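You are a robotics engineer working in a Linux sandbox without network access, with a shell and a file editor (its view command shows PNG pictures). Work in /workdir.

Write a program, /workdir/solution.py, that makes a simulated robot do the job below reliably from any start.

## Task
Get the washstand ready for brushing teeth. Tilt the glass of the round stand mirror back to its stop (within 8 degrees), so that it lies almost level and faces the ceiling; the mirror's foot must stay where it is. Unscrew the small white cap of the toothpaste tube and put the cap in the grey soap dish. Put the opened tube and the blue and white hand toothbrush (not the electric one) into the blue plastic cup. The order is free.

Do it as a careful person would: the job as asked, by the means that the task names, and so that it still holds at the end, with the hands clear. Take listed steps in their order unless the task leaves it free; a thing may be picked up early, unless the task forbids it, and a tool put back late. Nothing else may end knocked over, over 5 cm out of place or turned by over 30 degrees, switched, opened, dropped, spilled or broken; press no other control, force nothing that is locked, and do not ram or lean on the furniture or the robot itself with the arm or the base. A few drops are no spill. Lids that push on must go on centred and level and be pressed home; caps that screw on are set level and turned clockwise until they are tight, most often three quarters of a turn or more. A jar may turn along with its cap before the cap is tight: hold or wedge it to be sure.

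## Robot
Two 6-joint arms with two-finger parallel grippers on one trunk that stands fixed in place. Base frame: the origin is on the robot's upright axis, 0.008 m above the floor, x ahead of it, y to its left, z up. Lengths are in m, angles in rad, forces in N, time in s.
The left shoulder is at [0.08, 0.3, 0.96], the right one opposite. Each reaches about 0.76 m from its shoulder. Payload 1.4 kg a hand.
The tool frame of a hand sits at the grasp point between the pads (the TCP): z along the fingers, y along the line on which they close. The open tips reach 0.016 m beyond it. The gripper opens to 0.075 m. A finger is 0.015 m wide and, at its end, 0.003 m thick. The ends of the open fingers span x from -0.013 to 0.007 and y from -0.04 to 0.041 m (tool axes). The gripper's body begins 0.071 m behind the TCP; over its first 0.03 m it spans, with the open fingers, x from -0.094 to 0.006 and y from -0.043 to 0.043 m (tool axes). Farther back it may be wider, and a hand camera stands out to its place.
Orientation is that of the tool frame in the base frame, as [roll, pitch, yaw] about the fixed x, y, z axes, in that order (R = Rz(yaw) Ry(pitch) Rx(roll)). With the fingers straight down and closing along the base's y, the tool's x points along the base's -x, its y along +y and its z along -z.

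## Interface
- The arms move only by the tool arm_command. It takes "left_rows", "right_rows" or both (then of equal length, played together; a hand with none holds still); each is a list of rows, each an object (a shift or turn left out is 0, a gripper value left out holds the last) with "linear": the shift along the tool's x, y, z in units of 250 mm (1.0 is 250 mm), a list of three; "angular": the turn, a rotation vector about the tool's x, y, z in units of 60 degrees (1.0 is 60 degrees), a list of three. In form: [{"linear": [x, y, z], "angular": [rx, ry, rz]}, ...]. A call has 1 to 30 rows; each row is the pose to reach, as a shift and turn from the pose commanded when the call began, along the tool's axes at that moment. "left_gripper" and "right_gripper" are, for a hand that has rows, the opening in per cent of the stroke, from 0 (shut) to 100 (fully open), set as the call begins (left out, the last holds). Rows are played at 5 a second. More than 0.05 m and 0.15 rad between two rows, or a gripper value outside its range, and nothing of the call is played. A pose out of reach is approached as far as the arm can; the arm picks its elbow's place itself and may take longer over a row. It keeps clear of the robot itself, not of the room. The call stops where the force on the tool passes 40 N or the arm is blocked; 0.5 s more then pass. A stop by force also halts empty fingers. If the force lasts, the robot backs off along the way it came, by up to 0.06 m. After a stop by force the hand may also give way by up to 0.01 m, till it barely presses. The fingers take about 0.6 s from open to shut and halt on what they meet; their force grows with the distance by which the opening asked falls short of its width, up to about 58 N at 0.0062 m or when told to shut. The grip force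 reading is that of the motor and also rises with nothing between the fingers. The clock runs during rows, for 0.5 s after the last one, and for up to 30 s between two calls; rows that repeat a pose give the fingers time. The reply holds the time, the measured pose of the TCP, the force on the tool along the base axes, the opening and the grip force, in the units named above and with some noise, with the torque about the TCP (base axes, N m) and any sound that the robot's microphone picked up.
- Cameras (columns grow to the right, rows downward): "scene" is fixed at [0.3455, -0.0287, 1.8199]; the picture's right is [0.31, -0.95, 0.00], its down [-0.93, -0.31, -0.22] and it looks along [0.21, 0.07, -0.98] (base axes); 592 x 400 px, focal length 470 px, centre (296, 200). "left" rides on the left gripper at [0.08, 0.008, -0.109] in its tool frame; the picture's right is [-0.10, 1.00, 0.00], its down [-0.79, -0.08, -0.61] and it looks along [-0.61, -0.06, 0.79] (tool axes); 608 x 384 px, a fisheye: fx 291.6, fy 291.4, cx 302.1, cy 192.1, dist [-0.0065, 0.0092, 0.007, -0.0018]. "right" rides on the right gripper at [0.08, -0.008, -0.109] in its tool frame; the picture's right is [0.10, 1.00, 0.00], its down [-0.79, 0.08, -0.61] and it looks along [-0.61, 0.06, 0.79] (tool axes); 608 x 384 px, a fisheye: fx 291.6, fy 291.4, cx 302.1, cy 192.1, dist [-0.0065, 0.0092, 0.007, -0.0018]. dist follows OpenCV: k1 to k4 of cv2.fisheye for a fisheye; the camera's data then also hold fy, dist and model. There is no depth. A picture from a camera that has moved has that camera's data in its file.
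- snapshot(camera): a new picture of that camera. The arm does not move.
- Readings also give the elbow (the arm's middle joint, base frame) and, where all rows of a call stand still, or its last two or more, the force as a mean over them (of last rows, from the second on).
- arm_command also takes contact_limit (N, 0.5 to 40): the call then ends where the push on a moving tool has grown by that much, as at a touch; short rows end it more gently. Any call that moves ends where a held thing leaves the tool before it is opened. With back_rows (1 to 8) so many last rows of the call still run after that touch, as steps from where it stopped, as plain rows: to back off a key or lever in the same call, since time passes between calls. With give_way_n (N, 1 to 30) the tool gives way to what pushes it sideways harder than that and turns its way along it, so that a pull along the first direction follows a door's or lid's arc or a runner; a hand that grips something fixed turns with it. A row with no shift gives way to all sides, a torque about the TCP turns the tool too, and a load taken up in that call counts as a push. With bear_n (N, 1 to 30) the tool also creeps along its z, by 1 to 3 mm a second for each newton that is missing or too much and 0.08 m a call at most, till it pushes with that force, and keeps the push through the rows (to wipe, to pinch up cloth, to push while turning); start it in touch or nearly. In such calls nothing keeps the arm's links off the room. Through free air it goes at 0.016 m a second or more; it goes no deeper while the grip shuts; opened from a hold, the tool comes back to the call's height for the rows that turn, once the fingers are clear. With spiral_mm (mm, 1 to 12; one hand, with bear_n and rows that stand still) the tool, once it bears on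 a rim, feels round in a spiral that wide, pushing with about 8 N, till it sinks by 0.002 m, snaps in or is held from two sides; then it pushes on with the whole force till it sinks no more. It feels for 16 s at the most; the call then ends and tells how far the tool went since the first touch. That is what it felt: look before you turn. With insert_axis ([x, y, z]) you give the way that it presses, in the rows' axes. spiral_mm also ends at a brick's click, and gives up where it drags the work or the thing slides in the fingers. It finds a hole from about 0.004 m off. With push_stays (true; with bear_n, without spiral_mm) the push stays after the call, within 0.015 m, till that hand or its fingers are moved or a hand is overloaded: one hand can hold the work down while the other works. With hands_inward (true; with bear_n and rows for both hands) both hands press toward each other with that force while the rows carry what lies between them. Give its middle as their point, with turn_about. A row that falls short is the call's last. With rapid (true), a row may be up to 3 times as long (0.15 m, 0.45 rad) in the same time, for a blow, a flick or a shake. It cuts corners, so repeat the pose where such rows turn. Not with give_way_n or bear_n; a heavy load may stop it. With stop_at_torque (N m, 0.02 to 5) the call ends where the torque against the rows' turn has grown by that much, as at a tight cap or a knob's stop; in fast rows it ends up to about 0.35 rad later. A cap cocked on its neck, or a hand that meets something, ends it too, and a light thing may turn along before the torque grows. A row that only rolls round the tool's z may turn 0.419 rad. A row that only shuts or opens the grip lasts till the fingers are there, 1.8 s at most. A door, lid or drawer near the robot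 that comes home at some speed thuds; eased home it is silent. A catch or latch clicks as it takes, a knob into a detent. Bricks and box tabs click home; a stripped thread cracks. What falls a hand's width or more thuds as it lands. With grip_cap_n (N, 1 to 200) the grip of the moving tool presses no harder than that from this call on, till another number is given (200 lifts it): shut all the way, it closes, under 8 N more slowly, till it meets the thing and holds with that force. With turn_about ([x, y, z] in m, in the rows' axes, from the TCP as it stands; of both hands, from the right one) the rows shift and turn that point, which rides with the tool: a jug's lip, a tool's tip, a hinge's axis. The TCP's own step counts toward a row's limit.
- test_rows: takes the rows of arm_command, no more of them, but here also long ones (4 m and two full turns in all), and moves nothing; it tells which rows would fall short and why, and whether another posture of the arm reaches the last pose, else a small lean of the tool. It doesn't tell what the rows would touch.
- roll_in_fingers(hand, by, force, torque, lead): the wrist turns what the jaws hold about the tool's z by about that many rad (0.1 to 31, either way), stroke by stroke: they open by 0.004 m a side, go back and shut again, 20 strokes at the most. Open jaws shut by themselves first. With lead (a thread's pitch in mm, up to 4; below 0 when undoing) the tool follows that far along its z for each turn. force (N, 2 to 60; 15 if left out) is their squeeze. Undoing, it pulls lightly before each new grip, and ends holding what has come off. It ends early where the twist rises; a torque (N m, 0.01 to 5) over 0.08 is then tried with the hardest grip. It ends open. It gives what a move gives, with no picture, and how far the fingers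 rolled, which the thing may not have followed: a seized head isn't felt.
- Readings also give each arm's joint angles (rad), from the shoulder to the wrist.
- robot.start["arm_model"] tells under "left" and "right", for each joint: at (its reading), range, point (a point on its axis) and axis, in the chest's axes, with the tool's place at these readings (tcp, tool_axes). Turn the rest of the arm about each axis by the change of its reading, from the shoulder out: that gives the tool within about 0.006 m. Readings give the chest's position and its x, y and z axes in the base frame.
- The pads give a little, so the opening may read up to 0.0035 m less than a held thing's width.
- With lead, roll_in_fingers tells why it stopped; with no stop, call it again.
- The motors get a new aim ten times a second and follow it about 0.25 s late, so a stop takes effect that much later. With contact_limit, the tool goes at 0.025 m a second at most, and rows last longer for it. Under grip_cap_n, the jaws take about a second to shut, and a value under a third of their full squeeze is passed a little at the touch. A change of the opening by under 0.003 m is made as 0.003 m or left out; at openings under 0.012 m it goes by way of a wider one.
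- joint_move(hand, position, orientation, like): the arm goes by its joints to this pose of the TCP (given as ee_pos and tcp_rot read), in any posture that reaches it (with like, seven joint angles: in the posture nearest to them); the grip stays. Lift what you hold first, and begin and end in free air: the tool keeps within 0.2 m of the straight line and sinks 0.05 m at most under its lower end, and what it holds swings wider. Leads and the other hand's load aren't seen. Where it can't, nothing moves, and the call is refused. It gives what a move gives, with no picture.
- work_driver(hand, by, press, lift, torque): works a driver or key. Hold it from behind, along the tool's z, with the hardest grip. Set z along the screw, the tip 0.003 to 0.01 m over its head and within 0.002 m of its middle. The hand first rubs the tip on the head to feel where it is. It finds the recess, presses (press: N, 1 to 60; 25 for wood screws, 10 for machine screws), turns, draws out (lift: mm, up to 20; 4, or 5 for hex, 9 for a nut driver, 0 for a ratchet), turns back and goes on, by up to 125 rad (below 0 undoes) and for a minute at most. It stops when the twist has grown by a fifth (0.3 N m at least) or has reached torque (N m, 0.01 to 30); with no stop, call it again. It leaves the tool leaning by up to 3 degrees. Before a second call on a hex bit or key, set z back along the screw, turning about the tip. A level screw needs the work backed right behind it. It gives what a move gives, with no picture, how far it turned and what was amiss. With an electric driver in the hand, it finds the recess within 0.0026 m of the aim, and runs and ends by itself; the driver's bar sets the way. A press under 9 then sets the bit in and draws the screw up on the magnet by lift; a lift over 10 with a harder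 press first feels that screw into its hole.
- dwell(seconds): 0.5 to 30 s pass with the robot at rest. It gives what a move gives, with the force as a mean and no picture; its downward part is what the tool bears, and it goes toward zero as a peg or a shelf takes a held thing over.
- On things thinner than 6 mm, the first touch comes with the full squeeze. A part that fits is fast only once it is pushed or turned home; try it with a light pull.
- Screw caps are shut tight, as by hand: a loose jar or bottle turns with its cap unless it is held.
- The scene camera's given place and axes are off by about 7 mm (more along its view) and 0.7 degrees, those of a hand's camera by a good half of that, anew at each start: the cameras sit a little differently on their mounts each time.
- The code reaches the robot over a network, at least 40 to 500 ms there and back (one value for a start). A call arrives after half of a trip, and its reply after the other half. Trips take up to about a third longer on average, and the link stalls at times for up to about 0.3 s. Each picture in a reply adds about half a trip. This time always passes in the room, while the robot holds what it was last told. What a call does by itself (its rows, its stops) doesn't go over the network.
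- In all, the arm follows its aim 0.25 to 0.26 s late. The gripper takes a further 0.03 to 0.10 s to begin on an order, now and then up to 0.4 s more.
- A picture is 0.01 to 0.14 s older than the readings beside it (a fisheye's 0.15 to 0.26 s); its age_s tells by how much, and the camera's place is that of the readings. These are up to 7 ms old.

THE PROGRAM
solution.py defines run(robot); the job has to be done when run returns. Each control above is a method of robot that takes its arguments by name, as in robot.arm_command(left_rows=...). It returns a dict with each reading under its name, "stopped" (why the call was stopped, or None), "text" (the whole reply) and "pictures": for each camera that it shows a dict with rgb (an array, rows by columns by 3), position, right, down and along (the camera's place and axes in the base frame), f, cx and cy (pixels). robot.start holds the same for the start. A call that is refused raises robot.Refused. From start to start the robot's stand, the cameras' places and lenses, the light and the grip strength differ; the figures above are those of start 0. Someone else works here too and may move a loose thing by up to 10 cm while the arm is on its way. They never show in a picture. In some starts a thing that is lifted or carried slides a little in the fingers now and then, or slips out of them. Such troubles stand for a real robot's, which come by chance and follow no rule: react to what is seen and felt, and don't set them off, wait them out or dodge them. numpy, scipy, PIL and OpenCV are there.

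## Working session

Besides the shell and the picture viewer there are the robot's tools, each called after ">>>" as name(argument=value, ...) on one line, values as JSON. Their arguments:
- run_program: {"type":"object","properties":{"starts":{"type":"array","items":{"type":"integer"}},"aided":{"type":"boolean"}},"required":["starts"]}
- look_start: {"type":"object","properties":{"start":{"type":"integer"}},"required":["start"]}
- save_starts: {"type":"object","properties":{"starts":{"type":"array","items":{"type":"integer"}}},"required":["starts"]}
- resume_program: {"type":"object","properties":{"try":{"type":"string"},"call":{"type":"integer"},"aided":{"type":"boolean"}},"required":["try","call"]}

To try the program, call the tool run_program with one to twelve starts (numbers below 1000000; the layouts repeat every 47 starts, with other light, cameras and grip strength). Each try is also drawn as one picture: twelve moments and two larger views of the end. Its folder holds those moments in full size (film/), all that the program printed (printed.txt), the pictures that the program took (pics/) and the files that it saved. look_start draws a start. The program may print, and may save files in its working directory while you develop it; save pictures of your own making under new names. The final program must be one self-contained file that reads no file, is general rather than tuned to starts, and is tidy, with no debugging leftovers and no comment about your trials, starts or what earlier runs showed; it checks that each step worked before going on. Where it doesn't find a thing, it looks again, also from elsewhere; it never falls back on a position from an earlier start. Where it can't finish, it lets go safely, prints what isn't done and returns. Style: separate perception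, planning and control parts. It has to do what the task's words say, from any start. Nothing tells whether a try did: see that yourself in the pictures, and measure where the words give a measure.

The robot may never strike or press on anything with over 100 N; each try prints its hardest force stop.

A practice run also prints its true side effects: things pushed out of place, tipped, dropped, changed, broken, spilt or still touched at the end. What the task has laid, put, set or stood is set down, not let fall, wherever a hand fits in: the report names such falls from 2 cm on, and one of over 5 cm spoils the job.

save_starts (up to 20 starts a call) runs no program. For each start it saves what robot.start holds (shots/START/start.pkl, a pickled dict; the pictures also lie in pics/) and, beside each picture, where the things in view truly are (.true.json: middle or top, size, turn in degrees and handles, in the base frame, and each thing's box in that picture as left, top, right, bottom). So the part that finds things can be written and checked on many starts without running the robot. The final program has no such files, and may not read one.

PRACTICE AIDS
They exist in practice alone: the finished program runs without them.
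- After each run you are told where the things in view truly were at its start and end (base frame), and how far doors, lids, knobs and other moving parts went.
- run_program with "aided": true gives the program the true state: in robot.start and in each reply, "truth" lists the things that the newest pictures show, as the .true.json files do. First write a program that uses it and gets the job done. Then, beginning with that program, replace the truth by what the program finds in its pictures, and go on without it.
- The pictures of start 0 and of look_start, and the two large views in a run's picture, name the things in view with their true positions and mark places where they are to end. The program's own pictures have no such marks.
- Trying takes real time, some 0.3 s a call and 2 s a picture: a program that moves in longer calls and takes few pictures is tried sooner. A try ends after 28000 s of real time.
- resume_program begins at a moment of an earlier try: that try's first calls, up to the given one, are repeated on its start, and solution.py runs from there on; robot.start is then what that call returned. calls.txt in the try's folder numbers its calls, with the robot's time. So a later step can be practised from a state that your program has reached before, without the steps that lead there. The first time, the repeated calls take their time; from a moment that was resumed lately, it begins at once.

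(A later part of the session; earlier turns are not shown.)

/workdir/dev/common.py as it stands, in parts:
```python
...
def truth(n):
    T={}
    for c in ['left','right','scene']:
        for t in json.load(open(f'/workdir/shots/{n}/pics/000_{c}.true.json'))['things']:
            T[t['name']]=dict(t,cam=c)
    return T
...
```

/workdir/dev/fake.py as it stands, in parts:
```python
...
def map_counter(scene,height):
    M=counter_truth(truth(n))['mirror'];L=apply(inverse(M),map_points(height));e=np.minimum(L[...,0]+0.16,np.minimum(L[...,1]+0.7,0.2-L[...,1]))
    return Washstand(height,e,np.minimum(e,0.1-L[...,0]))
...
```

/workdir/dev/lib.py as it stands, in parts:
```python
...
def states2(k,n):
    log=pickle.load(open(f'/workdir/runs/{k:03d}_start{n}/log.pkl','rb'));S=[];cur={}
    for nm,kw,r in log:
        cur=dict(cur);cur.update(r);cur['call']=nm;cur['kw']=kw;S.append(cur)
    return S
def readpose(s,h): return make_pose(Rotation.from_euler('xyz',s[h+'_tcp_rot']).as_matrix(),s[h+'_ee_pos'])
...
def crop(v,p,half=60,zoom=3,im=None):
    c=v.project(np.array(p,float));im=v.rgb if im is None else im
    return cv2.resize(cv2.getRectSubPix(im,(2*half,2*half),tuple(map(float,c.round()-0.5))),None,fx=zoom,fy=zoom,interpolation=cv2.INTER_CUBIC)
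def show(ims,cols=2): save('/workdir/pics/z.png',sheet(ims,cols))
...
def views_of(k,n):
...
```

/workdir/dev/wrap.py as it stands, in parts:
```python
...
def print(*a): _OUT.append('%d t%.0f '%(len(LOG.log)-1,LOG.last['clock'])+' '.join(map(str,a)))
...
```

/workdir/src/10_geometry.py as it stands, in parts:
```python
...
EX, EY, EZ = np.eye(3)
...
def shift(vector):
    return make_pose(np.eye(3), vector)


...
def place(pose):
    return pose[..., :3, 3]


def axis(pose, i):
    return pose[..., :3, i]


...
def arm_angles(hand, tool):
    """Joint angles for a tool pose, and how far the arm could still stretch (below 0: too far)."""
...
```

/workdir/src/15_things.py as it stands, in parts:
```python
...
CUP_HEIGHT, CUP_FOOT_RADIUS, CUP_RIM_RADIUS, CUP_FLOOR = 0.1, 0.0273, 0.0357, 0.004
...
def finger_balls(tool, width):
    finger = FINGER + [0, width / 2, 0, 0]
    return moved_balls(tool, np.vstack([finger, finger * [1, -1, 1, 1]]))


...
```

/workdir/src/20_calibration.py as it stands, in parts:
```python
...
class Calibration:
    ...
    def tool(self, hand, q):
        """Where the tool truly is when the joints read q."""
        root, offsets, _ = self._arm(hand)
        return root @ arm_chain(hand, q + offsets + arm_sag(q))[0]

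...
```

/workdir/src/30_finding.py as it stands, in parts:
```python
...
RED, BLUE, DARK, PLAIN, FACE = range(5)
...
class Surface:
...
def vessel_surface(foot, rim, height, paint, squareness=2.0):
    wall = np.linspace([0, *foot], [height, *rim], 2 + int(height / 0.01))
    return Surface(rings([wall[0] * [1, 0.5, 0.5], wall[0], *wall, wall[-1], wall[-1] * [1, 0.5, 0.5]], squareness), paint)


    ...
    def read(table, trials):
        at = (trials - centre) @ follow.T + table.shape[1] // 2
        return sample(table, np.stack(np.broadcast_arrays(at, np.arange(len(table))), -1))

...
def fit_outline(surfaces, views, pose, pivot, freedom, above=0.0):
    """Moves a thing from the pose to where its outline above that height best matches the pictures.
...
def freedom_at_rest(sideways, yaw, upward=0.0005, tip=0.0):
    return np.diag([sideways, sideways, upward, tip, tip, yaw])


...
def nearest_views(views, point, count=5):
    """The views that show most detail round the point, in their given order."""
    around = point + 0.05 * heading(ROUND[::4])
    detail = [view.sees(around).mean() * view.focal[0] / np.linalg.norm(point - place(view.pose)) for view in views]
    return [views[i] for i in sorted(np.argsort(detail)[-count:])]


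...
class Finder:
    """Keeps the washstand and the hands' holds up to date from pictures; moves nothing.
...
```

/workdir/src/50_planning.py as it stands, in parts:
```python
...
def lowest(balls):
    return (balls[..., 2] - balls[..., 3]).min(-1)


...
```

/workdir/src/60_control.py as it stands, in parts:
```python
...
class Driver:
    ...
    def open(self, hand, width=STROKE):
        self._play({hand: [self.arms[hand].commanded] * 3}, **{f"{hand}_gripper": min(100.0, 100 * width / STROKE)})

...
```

```bash
cd /workdir; cat runs/008_start0/out.txt; echo; cat runs/008_start5/out.txt; cat /tmp/fake_all.txt
```

```text
28 t51   on_counter tube ok 0.40/0.47 [0.589 0.032 0.779] err [-0.  1.  1.]
28 t51   on_counter brush ok 0.71/0.57 [ 0.511 -0.035  0.777] err [-1. -0. -4.]
28 t51   on_counter cup ok 0.71/0.71 [ 0.658 -0.21   0.82 ] err [ 0.  0. -2.]
28 t51   on_counter dish ok 0.57/0.57 [ 0.661 -0.068  0.785] err [-2.  2.  1.]
28 t51   on_counter mirror ok 0.53/0.53 [0.601 0.299 0.831] err [ 1.  1. -0.]
33 t84   on_counter mirror ok 0.54/0.54 [0.601 0.298 0.829] err [ 1.  0. -2.]
41 t106   mirror_tilt glass ok 0.74/0.74 78.4 true 80.0
48 t130   on_counter tube ok 0.42/0.46 [0.588 0.032 0.777] err [-1.  1. -1.]
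57 t146   enter right  [-0.9  0.3  0.8] F [-5.7, -2.5, 1.4] w 0.0448 0.0
59 t152   grip right  [1.  0.4 0.7] F [-2.7, -1.1, 0.6] w 0.0194 16.6
63 t155   in_hand tube ok 0.38/0.53 [0.588 0.03  0.818] err [ 0. -0. -1.] slid 2.9
72 t181   in_hand tube ok 0.42/0.52 [ 0.55  -0.027  0.839] err [ 2. -0.  1.] slid 2.3
76 t190   enter left  [ 1.2 -0.5  0.3] F [-3.2, 2.3, 1.1] w 0.0399 0.0
78 t196   grip left  [ 2.9 -1.  -0.8] F [2.0, 0.2, 1.4] w 0.0084 22.4
83 t201   in_hand tube ok 0.40/0.46 [ 0.551 -0.029  0.838] err [ 2. -1.  0.] slid 2.4
92 t225   in_hand tube ok 0.42/0.52 [ 0.553 -0.119  0.877] err [-0.  0.  0.] slid 3.2
96 t235   enter right  [ 0.2 -0.5 -0.2] F [-2.9, -0.7, 2.8] w 0.0391 0.1
99 t235   in_hand tube ok 0.43/0.53 [ 0.553 -0.117  0.877] err [-0.  2.  0.] slid 2.4
102 t243   grip right  [ 1.3 -0.3  0.2] F [-4.1, 1.3, 1.2] w 0.0163 58.0
104 t250   cap_comes_off right False [-0.2  2.5 -2.3] F [5.0, 2.2, -3.1] w 0.0163 57.7
110 t259   in_hand tube ok 0.45/0.55 [ 0.551 -0.119  0.878] err [-1.  0.  0.] slid 4.8
113 t267   grip right  [ 0.5 -0.8 -0.2] F [-3.0, 0.0, 1.2] w 0.0163 58.0
115 t275   cap_comes_off right False [ 0.7  2.  -2.5] F [4.5, 2.7, -2.7] w 0.0163 58.1
121 t284   in_hand tube ok 0.45/0.54 [ 0.55  -0.12   0.878] err [-3. -1. -0.] slid 2.7
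124 t292   grip right  [-0.3 -0.7  1. ] F [-3.3, 0.7, 0.7] w 0.0163 57.9
126 t299   cap_comes_off right True [ 0.1  0.2 -0. ] F [2.5, 0.6, -3.4] w 0.0163 58.0
131 t309   on_counter dish ok 0.53/0.53 [ 0.661 -0.072  0.784] err [-2. -2.  0.]
139 t324   enter right  [ 0.7 -0.4  0.3] F [-5.7, -2.3, 1.1] w 0.0163 57.9
145 t334   on_counter dish ok 0.60/0.60 [ 0.663 -0.072  0.786] err [-0. -2.  2.]
145 t334   loose_cap cap ok 0.54/0.54 [ 0.685 -0.083  0.795] err [-1.  3.  7.]
155 t365   in_hand tube ok 0.44/0.52 [ 0.535 -0.132  0.854] err [-0.  0. -1.] slid 2.8
158 t374   enter right  [-0.6 -0.9  0.2] F [1.2, -0.7, 1.4] w 0.0456 0.2
160 t379   grip right  [-0.6  0.1 -2.6] F [1.3, -1.6, 1.1] w 0.0217 16.8
165 t384   in_hand tube ok 0.41/0.48 [ 0.534 -0.131  0.855] err [-0.  0.  1.] slid 1.0
171 t412   on_counter cup ok 0.72/0.72 [ 0.659 -0.216  0.819] err [ 1. -6. -3.]
171 t412   in_hand tube ok 0.54/0.57 [ 0.623 -0.195  0.965] err [-0. -2. -1.] slid 2.4
175 t424   enter right  [-1.3  0.5  0.3] F [-4.0, -1.4, 1.5] w 0.0194 16.9
178 t424   on_counter cup ok 0.69/0.69 [ 0.659 -0.215  0.82 ] err [ 1. -5. -2.]
184 t437   on_counter cup ok 0.67/0.67 [ 0.659 -0.215  0.82 ] err [ 1. -5. -2.]
184 t437   in_cup tube ok 0.51/0.66 [ 0.649 -0.202  0.85 ] err [4. 2. 1.]
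190 t459   on_counter brush ok 0.70/0.58 [ 0.511 -0.035  0.777] err [-1. -0. -4.]
198 t474   enter right  [-0.1 -1.1 -0.1] F [-1.4, -1.4, 1.8] w 0.0296 0.1
200 t480   grip right  [-0.2 -0.5 -1.4] F [-2.9, -0.3, 1.5] w 0.0084 35.3
204 t483   in_hand brush ok 0.68/0.68 [ 0.511 -0.036  0.825] err [-0. -1. -3.] slid 2.0
210 t509   on_counter cup ok 0.65/0.65 [ 0.66  -0.213  0.819] err [ 2. -3. -3.]
210 t509   in_hand brush ok 0.64/0.65 [ 0.645 -0.244  0.989] err [3. 1. 0.] slid 3.8
217 t525   enter right  [-0.   0.5  0.3] F [-1.8, 0.1, 2.6] w 0.0084 35.8
220 t525   on_counter cup ok 0.66/0.66 [ 0.663 -0.211  0.819] err [ 2. -3. -3.]
226 t537   on_counter cup ok 0.64/0.64 [ 0.663 -0.211  0.819] err [ 2. -3. -3.]
226 t537   in_cup brush ok 0.00/0.60 [ 0.646 -0.231  0.871] err [4. 4. 2.]
230 t554 The washstand is ready.

28 t46   on_counter tube ok 0.37/0.44 [ 0.592 -0.065  0.792] err [-0. -1. -0.]
28 t46   on_counter brush ok 0.68/0.58 [ 0.511 -0.128  0.792] err [-1. -1. -3.]
28 t46   on_counter cup ok 0.67/0.67 [ 0.652 -0.308  0.835] err [ 1. -1. -1.]
28 t46   on_counter dish ok 0.54/0.54 [ 0.658 -0.168  0.799] err [-3.  0.  1.]
28 t46   on_counter mirror ok 0.52/0.52 [0.614 0.202 0.845] err [ 1. -1. -1.]
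33 t80   on_counter mirror ok 0.52/0.52 [0.615 0.202 0.845] err [ 2. -1. -1.]
45 t105   mirror_tilt glass ok 0.73/0.73 77.6 true 80.0
52 t128   on_counter tube ok 0.42/0.44 [ 0.592 -0.064  0.792] err [-0. -0.  0.]
61 t142   enter right  [1.2 0.2 0.8] F [1.1, -0.2, 2.5] w 0.045 0.0
63 t148   grip right  [-0.4  0.1 -0.8] F [-0.1, -0.2, 1.9] w 0.0195 15.8
67 t151   in_hand tube ok 0.45/0.53 [ 0.588 -0.065  0.835] err [-1. -0.  0.] slid 2.6
76 t176   in_hand tube ok 0.47/0.55 [ 0.546 -0.066  0.86 ] err [ 0. -1.  1.] slid 1.3
83 t188   enter left  [-0.9  1.   0.1] F [-5.9, 3.0, 1.3] w 0.0397 0.0
85 t194   grip left  [-0.4  0.6  0.3] F [-3.2, 2.2, -0.2] w 0.0082 30.6
90 t198   in_hand tube ok 0.46/0.52 [ 0.548 -0.067  0.858] err [ 2. -2. -1.] slid 3.8
98 t220   in_hand tube ok 0.46/0.55 [ 0.566 -0.147  0.895] err [-1.  2.  0.] slid 5.9
102 t228   enter right  [-0.   0.1 -0.4] F [-4.2, 0.1, 0.9] w 0.0371 0.0
105 t228   in_hand tube ok 0.47/0.57 [ 0.566 -0.147  0.895] err [-1.  2.  0.] slid 1.9
108 t235   grip right  [ 1.6 -0.1  1.6] F [-0.4, -0.9, 0.8] w 0.0168 56.3
110 t243   cap_comes_off right False [ 0.1  0.4 -4.1] F [3.8, 1.5, -0.1] w 0.0168 56.5
116 t252   in_hand tube ok 0.48/0.58 [ 0.565 -0.15   0.894] err [-1.  1.  0.] slid 4.0
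119 t259   grip right  [ 0.8 -0.1  1.7] F [-1.6, 0.6, 1.4] w 0.0168 56.0
121 t266   cap_comes_off right False [-0.2  1.8 -3.2] F [4.1, 1.6, -0.5] w 0.0168 55.9
127 t275   in_hand tube ok 0.46/0.57 [ 0.563 -0.152  0.894] err [-2.  1.  1.] slid 4.9
130 t282   grip right  [ 0.7 -0.8  0.4] F [-1.8, 1.7, 0.7] w 0.0166 55.7
132 t290   cap_comes_off right True [-0.4 -0.  -1. ] F [3.0, 0.4, 0.2] w 0.0165 55.7
137 t299   on_counter dish ok 0.52/0.52 [ 0.661 -0.167  0.798] err [-0.  1.  0.]
146 t314   enter right  [0.3 0.4 1.4] F [-6.2, -1.2, 2.0] w 0.0165 55.9
152 t323   on_counter dish ok 0.56/0.56 [ 0.661 -0.171  0.8  ] err [ 0. -3.  2.]
152 t323   loose_cap cap ok 0.67/0.67 [ 0.681 -0.172  0.802] err [ 0.  2. -1.]
161 t352   in_hand tube ok 0.45/0.50 [ 0.538 -0.091  0.894] err [1. 0. 0.] slid 3.7
167 t363   enter right  [0.2 0.7 0.8] F [-1.3, -0.8, 1.4] w 0.0445 0.0
169 t368   grip right  [-0.3  1.  -2.8] F [2.0, -1.1, 1.1] w 0.0224 17.0
174 t373   in_hand tube ok 0.43/0.48 [ 0.537 -0.088  0.893] err [ 0.  3. -1.] slid 4.1
180 t400   on_counter cup ok 0.68/0.68 [ 0.651 -0.314  0.835] err [-0. -7. -1.]
180 t400   in_hand tube ok 0.51/0.54 [ 0.677 -0.285  0.983] err [-0. -1.  2.] slid 5.0
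189 t417   enter right  [1.4 0.1 2.5] F [-2.4, 0.3, 1.9] w 0.0198 15.7
192 t417   on_counter cup ok 0.68/0.68 [ 0.651 -0.313  0.836] err [-0. -6. -0.]
198 t429   on_counter cup ok 0.62/0.62 [ 0.65  -0.313  0.836] err [-0. -5.  0.]
198 t429   in_cup tube ok 0.63/0.60 [ 0.658 -0.297  0.865] err [-4.  4.  2.]
205 t451   on_counter brush ok 0.61/0.50 [ 0.584 -0.067  0.792] err [-0. -0. -3.]
205 t451 Setback: the brush has moved
215 t487   on_counter brush ok 0.70/0.63 [ 0.584 -0.067  0.791] err [ 0.  0. -4.]
224 t502   enter right  [-0.2 -0.5  0.3] F [0.1, -0.5, 2.0] w 0.0298 0.1
226 t507   grip right  [0.1 0.8 0.8] F [2.8, 0.2, 2.2] w 0.0 0.0
226 t507 Setback: the right hand did not get hold of the brush
236 t540   on_counter brush ok 0.68/0.61 [ 0.588 -0.067  0.791] err [ 1. -1. -4.]
246 t573   on_counter brush ok 0.70/0.63 [ 0.588 -0.066  0.791] err [ 1.  0. -4.]
253 t585   enter right  [-0.5  0.7 -0.7] F [-8.8, -1.9, 1.7] w 0.029 0.1
255 t590   grip right  [2.4 0.5 0.2] F [-3.2, -1.1, 1.8] w 0.0 7.8
255 t590 Setback: the right hand did not get hold of the brush
265 t623   on_counter brush ok 0.69/0.61 [ 0.605 -0.065  0.791] err [ 1. -0. -4.]
275 t656   on_counter brush ok 0.70/0.62 [ 0.605 -0.065  0.791] err [ 1.  0. -4.]
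281 t668   enter right  [ 0.6 -0.1 -0.9] F [2.8, 0.6, 3.0] w 0.029 0.0
283 t673   grip right  [-1.2 -0.7 -3. ] F [-2.9, -1.7, 1.1] w 0.0093 18.8
287 t675   in_hand brush ok 0.68/0.66 [ 0.605 -0.066  0.839] err [ 1. -0. -3.] slid 2.7
293 t701   on_counter cup ok 0.64/0.64 [ 0.651 -0.314  0.834] err [ 1. -6. -2.]
293 t701   in_hand brush ok 0.69/0.68 [ 0.67  -0.34   1.004] err [ 3. -2.  3.] slid 2.7
297 t711   enter right  [-0.2 -0.7  0.8] F [-3.4, -1.3, 4.1] w 0.0093 19.2
300 t711   on_counter cup ok 0.62/0.62 [ 0.65  -0.312  0.839] err [ 0. -1.  3.]
306 t723   on_counter cup ok 0.58/0.58 [ 0.651 -0.315  0.835] err [ 1. -4. -1.]
306 t723   in_cup brush ok 0.19/0.55 [ 0.664 -0.332  0.887] err [ 3. -0.  2.]
308 t734 The washstand is ready.
0 The washstand is ready.
   clock 268 calls 99 pics 77 cpu 66
1 The washstand is ready.
   clock 275 calls 99 pics 77 cpu 92
2 The washstand is ready.
   clock 269 calls 99 pics 77 cpu 72
3 Setback: no way was found for the right hand to pick up the brush
The washstand is ready.
   clock 324 calls 124 pics 86 cpu 91
4 The washstand is ready.
   clock 272 calls 100 pics 77 cpu 66
5 The washstand is ready.
   clock 274 calls 99 pics 77 cpu 64
6 The washstand is ready.
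   clock 271 calls 99 pics 77 cpu 66
7 The washstand is ready.
   clock 274 calls 99 pics 77 cpu 67
8 The washstand is ready.
   clock 277 calls 100 pics 77 cpu 71
9 The washstand is ready.
   clock 272 calls 100 pics 77 cpu 73
10 The washstand is ready.
   clock 271 calls 99 pics 77 cpu 70
11 The washstand is ready.
   clock 279 calls 99 pics 77 cpu 65
12 The washstand is ready.
   clock 274 calls 99 pics 77 cpu 63
13 The washstand is ready.
   clock 278 calls 99 pics 77 cpu 64
```

View /workdir/runs/008_start5/film.png

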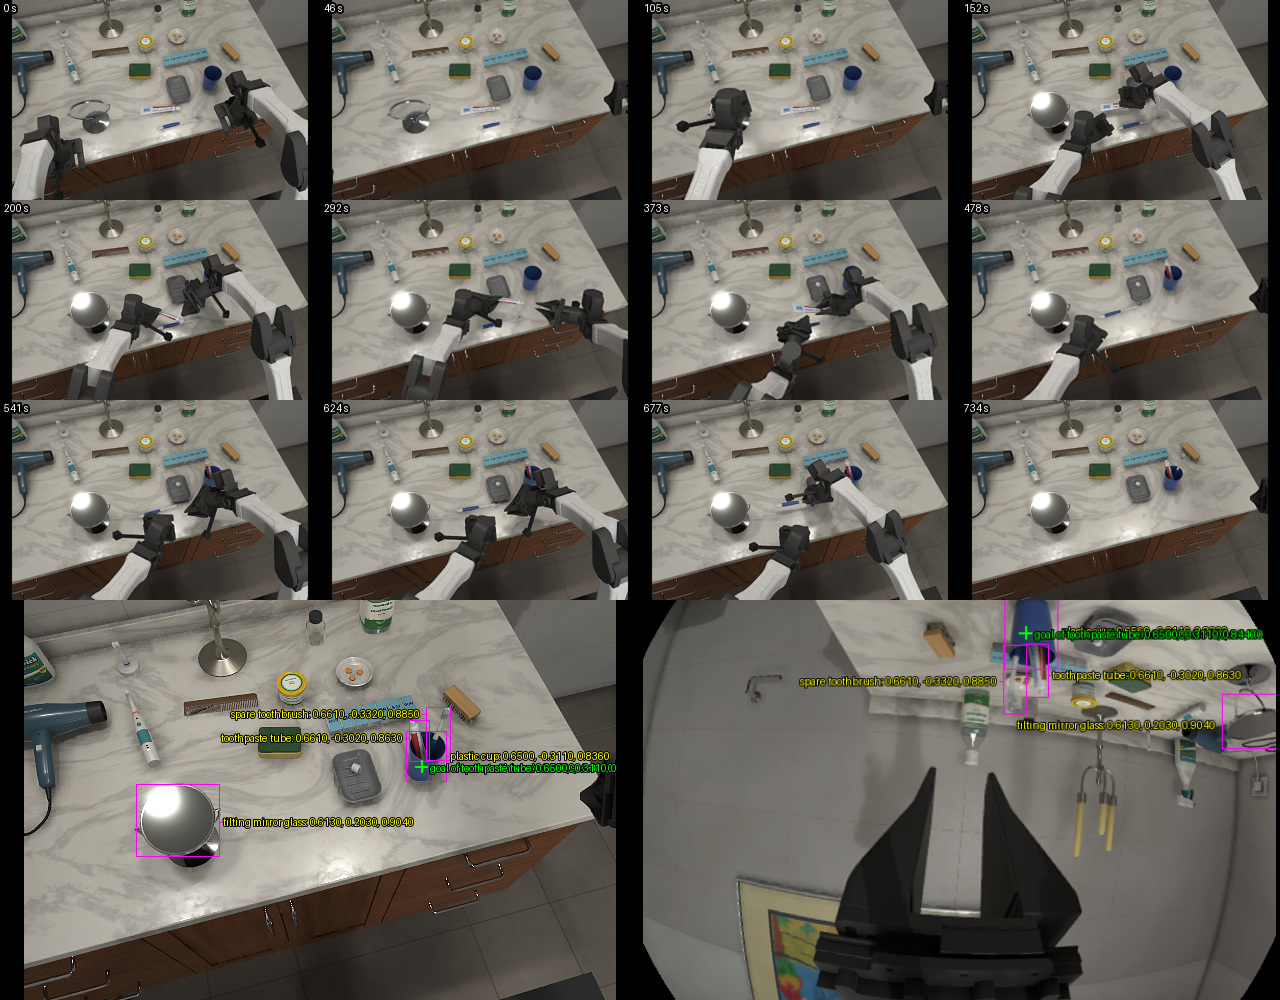

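```bash
cd /workdir && cat runs/008_start3/out.txt | tail -42; cd dev; cat > /tmp/a.py <<'E'
import sys;sys.path.insert(0,'/workdir/dev')
from lib import *
for n,idx in ((5,(224,226,253,255,281,283)),(0,(198,200))):
  S=states2(8,n);V=views_of(8,n);cal=V[max(V)].cal
  for i in idx:
    q=arm_angles('right',readpose(S[i],'right'))[0];T=cal.tool('right',q);w=S[i]['right_gripper_width']
    print(i,place(T),'z',axis(T,2),'y',axis(T,1),'low %.1f'%(1000*(lowest(finger_balls(T,w))-cal.counter)),q,cal.counter)
E
python3 /tmp/a.py
```

```text
111 t238   enter right  [-1.2 -0.2 -0.7] F [-3.8, -1.2, 2.2] w 0.0386 0.0
114 t238   in_hand tube ok 0.46/0.55 [ 0.575 -0.059  0.866] err [-0.  3. -2.] slid 1.7
117 t245   grip right  [ 0.9 -0.1  0.5] F [-4.0, -0.5, 2.0] w 0.0166 55.6
119 t252   cap_comes_off right False [ 0.7  1.  -2.4] F [8.0, 2.8, -3.4] w 0.0166 55.9
125 t261   in_hand tube ok 0.47/0.55 [ 0.575 -0.061  0.866] err [-0.  2. -1.] slid 4.7
128 t268   grip right  [0.4 1.2 0.4] F [-2.1, 0.5, 2.1] w 0.0163 55.8
130 t275   cap_comes_off right False [ 0.5  1.7 -2.8] F [5.4, 2.9, -3.1] w 0.0163 56.3
136 t284   in_hand tube ok 0.47/0.55 [ 0.573 -0.064  0.867] err [-1. -0. -1.] slid 5.1
143 t296   grip right  [-0.1 -0.1  1. ] F [-0.8, -0.2, 1.7] w 0.0163 56.1
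145 t304   cap_comes_off right True [ 0.4 -0.  -0.7] F [4.5, 1.3, -2.2] w 0.0163 56.2
150 t313   on_counter dish ok 0.52/0.52 [ 0.688 -0.068  0.803] err [ 2. -1.  6.]
158 t326   enter right  [3.9 0.9 2.7] F [-0.3, 0.1, 2.7] w 0.0163 56.1
164 t336   on_counter dish ok 0.62/0.62 [ 0.671 -0.072  0.799] err [-2. -3.  2.]
164 t336   loose_cap cap NO 0.45/0.45 [ 0.742 -0.218  0.794] err [  70. -125.   -6.]
168 t347   on_counter dish ok 0.59/0.59 [ 0.674 -0.067  0.795] err [ 1.  2. -2.]
168 t347   loose_cap cap ok 0.71/0.71 [ 0.672 -0.092  0.8  ] err [0. 1. 0.]
178 t378   in_hand tube ok 0.47/0.55 [ 0.569 -0.129  0.896] err [4. 2. 0.] slid 6.7
182 t386   enter right  [ 0.4 -0.4 -0.8] F [-0.5, -0.7, 1.9] w 0.0454 0.1
184 t391   grip right  [ 0.   0.8 -3.1] F [2.7, -1.5, 1.8] w 0.0223 16.7
189 t396   in_hand tube ok 0.45/0.51 [ 0.568 -0.128  0.892] err [ 4.  3. -1.] slid 3.8
195 t423   on_counter cup ok 0.70/0.70 [ 0.684 -0.212  0.832] err [ 3. -5. -3.]
195 t423   in_hand tube ok 0.48/0.56 [ 0.716 -0.198  0.981] err [1. 1. 0.] slid 7.5
201 t436   enter right  [0.6 0.1 1.3] F [-0.6, 0.7, 2.2] w 0.0204 15.8
204 t436   on_counter cup ok 0.67/0.67 [ 0.684 -0.213  0.832] err [ 3. -6. -3.]
210 t449   on_counter cup ok 0.64/0.64 [ 0.683 -0.211  0.833] err [ 2. -3. -2.]
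210 t449   in_cup tube ok 0.54/0.53 [ 0.697 -0.201  0.862] err [2. 3. 0.]
216 t470   on_counter brush ok 0.71/0.60 [ 0.535 -0.033  0.788] err [ 0.  0. -6.]
223 t482   enter right  [-1.  -0.2  0. ] F [-2.4, 0.2, 1.8] w 0.0302 0.0
225 t487   grip right  [-0.4  0.2  0. ] F [-3.3, 0.0, 2.0] w 0.0 42.9
225 t487 Setback: the right hand did not get hold of the brush
236 t521   on_counter brush ok 0.71/0.60 [ 0.538 -0.032  0.789] err [ 1.  1. -5.]
246 t554   on_counter brush ok 0.69/0.57 [ 0.542 -0.031  0.791] err [ 5.  2. -3.]
255 t569   enter right  [ 0.  -0.2  1.5] F [2.2, -0.3, 2.7] w 0.029 0.1
257 t574   grip right  [ 0.1 -0.2  0.7] F [-2.9, -1.5, 2.2] w 0.0089 22.1
261 t576   in_hand brush ok 0.65/0.66 [ 0.542 -0.032  0.835] err [ 7.  1. -3.] slid 1.7
267 t600   on_counter cup ok 0.64/0.64 [ 0.684 -0.211  0.831] err [ 3. -3. -4.]
267 t600   in_hand brush ok 0.61/0.62 [ 0.65  -0.23   0.998] err [3. 1. 2.] slid 5.2
272 t612   enter right  [-0.3  0.   0.4] F [-0.7, 0.9, 1.7] w 0.0086 21.2
275 t612   on_counter cup ok 0.62/0.62 [ 0.684 -0.211  0.83 ] err [ 3. -4. -5.]
281 t624   on_counter cup ok 0.61/0.61 [ 0.684 -0.211  0.831] err [ 3. -4. -4.]
281 t624   in_cup brush ok 0.00/0.63 [ 0.66  -0.224  0.883] err [ 7. -0.  0.]
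284 t637 The washstand is ready.
224 [ 0.5834 -0.0904  0.808 ] z [ 0.2566  0.2353 -0.9374] y [0.9607 0.0438 0.274 ] low -0.1 [0.2478 1.0081 1.1096 0.7258 1.3906 1.8011] 0.7870680485483396
226 [ 0.5837 -0.0891  0.8085] z [ 0.2592  0.2451 -0.9342] y [0.9598 0.0422 0.2774] low 4.4 [0.2474 1.0065 1.1152 0.7161 1.3814 1.8025] 0.7870680485483396
253 [ 0.5869 -0.088   0.8074] z [ 0.277   0.2438 -0.9294] y [0.9527 0.0565 0.2987] low -0.9 [0.2494 1.0102 1.1164 0.6931 1.3879 1.788 ] 0.7870680485483396
255 [ 0.5898 -0.0882  0.8083] z [ 0.2892  0.2426 -0.926 ] y [0.9489 0.0547 0.3107] low 4.4 [0.2489 1.0099 1.1162 0.6813 1.3921 1.7883] 0.7870680485483396
281 [ 0.602  -0.0841  0.8062] z [ 0.2528  0.1622 -0.9538] y [ 0.9672 -0.0675  0.2448] low -1.3 [0.2745 1.1038 0.9094 0.8538 1.4689 1.9386] 0.7870680485483396
283 [ 0.6002 -0.0846  0.8041] z [ 0.2473  0.1605 -0.9556] y [ 0.9687 -0.063   0.2401] low -1.0 [0.2744 1.1037 0.9162 0.8533 1.469  1.9343] 0.7870680485483396
198 [ 0.5105 -0.0596  0.7904] z [ 0.0903  0.3881 -0.9172] y [0.9929 0.0371 0.1134] low -0.7 [0.3133 0.847  1.5188 0.4974 1.2214 1.8502] 0.7719674113524488
200 [ 0.5104 -0.059   0.7892] z [ 0.0893  0.3901 -0.9164] y [0.9928 0.0388 0.1132] low -0.7 [0.3138 0.8507 1.5182 0.4942 1.2191 1.8492] 0.7719674113524488
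```

```bash
cd /workdir && cat > dev/replay.py <<'E'
from lib import *
import sys,types
N={'tube':'toothpaste tube','cap':'toothpaste tube cap','brush':'spare toothbrush','cup':'plastic cup','dish':'soap dish','mirror':'stand mirror'}
def runs(spec):
    out=[]
    for s in spec:
        k,_,n=s.partition(':')
        out+=[(int(k),int(d.split('start')[1])) for d in sorted(glob.glob(f'/workdir/runs/{int(k):03d}_start{n or "*"}')) if os.path.exists(d+'/finds.pkl')]
    return out
def calls(k,n):
    V=views_of(k,n);sc=V[min(V)];W=map_counter(sc,sc.cal.counter)
    for m,name,idx,poses,fallen,capped,T,th in pickle.load(open(f'/workdir/runs/{k:03d}_start{n}/finds.pkl','rb')):
        W.poses,W.fallen,W.capped=dict(poses),dict(fallen),capped
        yield types.SimpleNamespace(m=m,name=name,views=[V[i] for i in idx],W=W,F=Finder(W,sc),T=T,i=idx[-1],poses=poses,k=k,n=n,
             arm=th and types.SimpleNamespace(load=name,tool=th[0],hold=th[1]),true=np.array(T[N[name]]['centre']) if N.get(name) in T else None)
E
cat > /tmp/a.py <<'E'
import sys;sys.path.insert(0,'/workdir/dev')
from replay import *
print({k:truth(0)[N[k]].get('size') for k in N})
R={}
for k,n in runs(['8']):
  for c in calls(k,n):
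    if c.m=='on_counter' and c.name=='cup':
      for dr,dh in ((0,0),(-.0003,0),(-.0006,0),(0,-.001),(-.0004,-.001)):
        S=[vessel_surface([CUP_FOOT_RADIUS+dr]*2,[CUP_RIM_RADIUS+dr]*2,CUP_HEIGHT+dh,BLUE)];P=shift([*c.true[:2],c.W.counter])
        f=fit_outline(S,nearest_views(c.views,c.true),P,c.true,freedom_at_rest(0.008,0.07))
        R.setdefault((c.i<30,dr,dh),[]).append(np.r_[(place(f.pose)+.05*EZ-c.true)*1000,f.quality*100])
for k,v in R.items():print(k,np.mean(v,0).round(1),np.std(v,0).round(1))
ims=[]
for k,n in runs(['8']):
  for c in calls(k,n):
    if c.m=='loose_cap':
        ims+=[crop(v,c.true,80,2) for v in c.views]
show(ims,3)
E
python3 /tmp/a.py; grep -c ready /tmp/fake_all.txt; grep Setb /tmp/fake_all.txt
```

```text
{'tube': [0.037, 0.02, 0.158], 'cap': [0.018, 0.018, 0.017], 'brush': [0.19, 0.015, 0.017], 'cup': [0.074, 0.072, 0.1], 'dish': [0.125, 0.09, 0.024], 'mirror': [0.112, 0.162, 0.118]}
(True, 0, 0) [ 1.6 -0.3 -1.8 68. ] [1.5 0.6 0.5 1.8]
(True, -0.0003, 0) [ 1.2 -0.2 -1.4 69.3] [1.5 0.5 0.5 1.8]
(True, -0.0006, 0) [ 0.9 -0.2 -1.1 70.1] [1.5 0.4 0.5 1.6]
(True, 0, -0.001) [ 1.3 -0.2 -0.9 69. ] [1.5 0.5 0.5 1.8]
(True, -0.0004, -0.001) [ 0.9 -0.2 -0.4 70.2] [1.4 0.4 0.5 1.6]
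(False, 0, 0) [ 1.1 -3.7 -1.4 64.9] [1.  1.6 1.5 3.7]
(False, -0.0003, 0) [ 1.  -2.9 -1.  65.2] [0.9 1.5 1.4 3.4]
(False, -0.0006, 0) [ 0.9 -2.2 -0.6 65.3] [0.9 1.4 1.3 3.3]
(False, 0, -0.001) [ 1.1 -3.  -0.5 65.5] [1.  1.3 1.3 3.6]
(False, -0.0004, -0.001) [ 0.9 -2.   0.1 65.8] [0.9 1.2 1.2 3.5]
15
3 Setback: no way was found for the right hand to pick up the brush
```

View /workdir/pics/z.png

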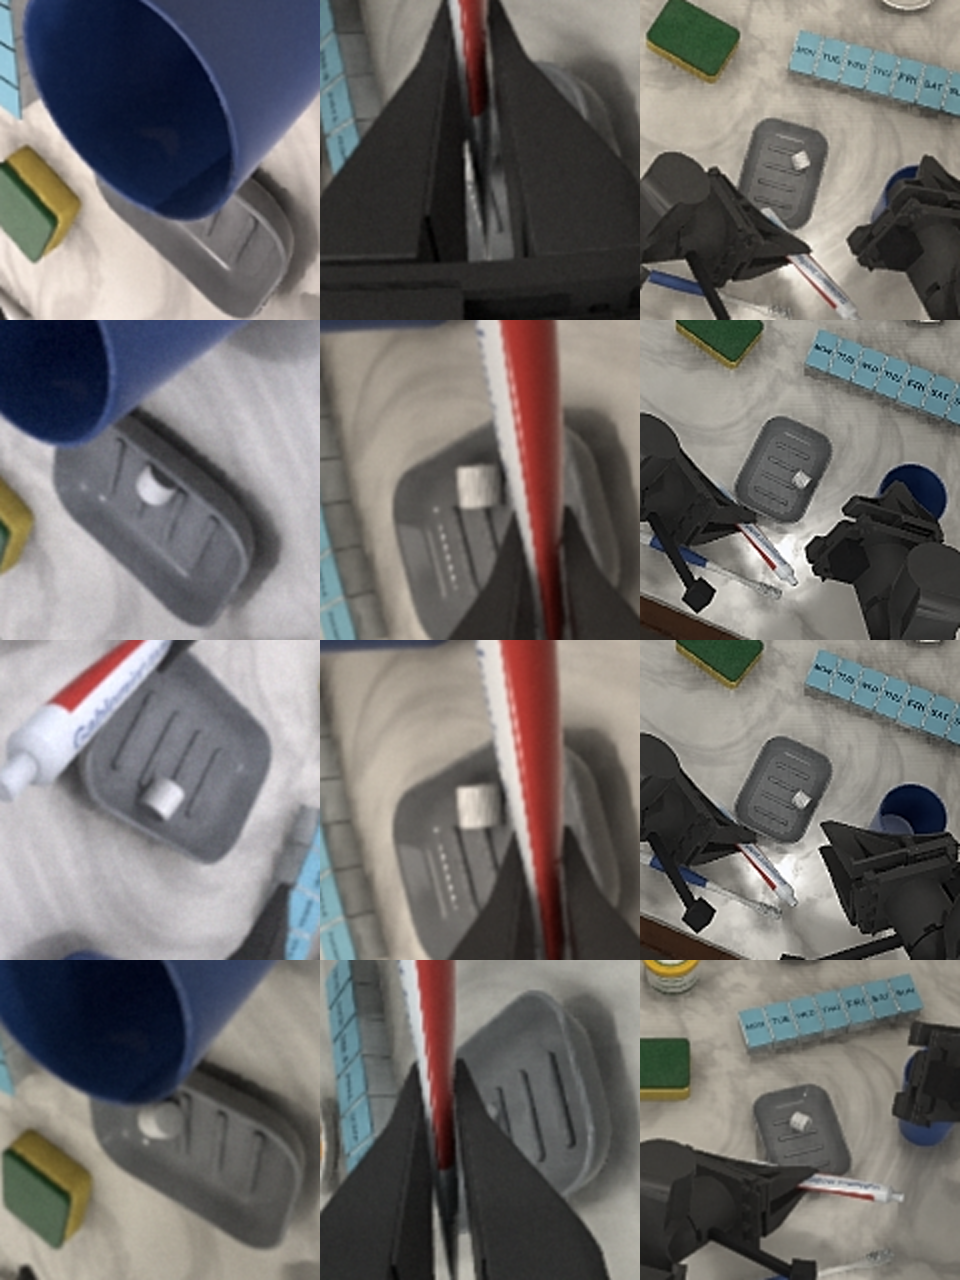

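```bash
cd /workdir && cat > dev/ed.py <<'E'
import glob
def sub(a,b,count=1):
    hits=[f for f in glob.glob('/workdir/src/*.py')+['/workdir/dev/wrap.py','/workdir/dev/fake.py'] if a in open(f).read()]
    assert len(hits)==1 or (count!=1 and hits),(a[:60],hits)
    for f in hits:
        s=open(f).read();assert count!=1 or s.count(a)==1,(a[:60],s.count(a));open(f,'w').write(s.replace(a,b))
def between(a,z,b):
    hits=[f for f in glob.glob('/workdir/src/*.py') if a in open(f).read()];assert len(hits)==1,(a,hits)
    s=open(hits[0]).read();assert s.count(a)==1,a;i=s.index(a);j=s.index(z,i+1) if z else len(s);open(hits[0],'w').write(s[:i]+b+s[j:])
E
cat > /tmp/a.py <<'E'
import sys;sys.path.insert(0,'/workdir/dev')
from replay import *
ims=[]
for k,n in runs(['8']):
  for c in calls(k,n):
    if c.m=='in_cup' and c.name=='brush':
        ims+=[crop(v,c.true+[0,0,.03],80,2) for v in c.views]
show(ims,3)
E
python3 /tmp/a.py
```

```text
(no output)
```

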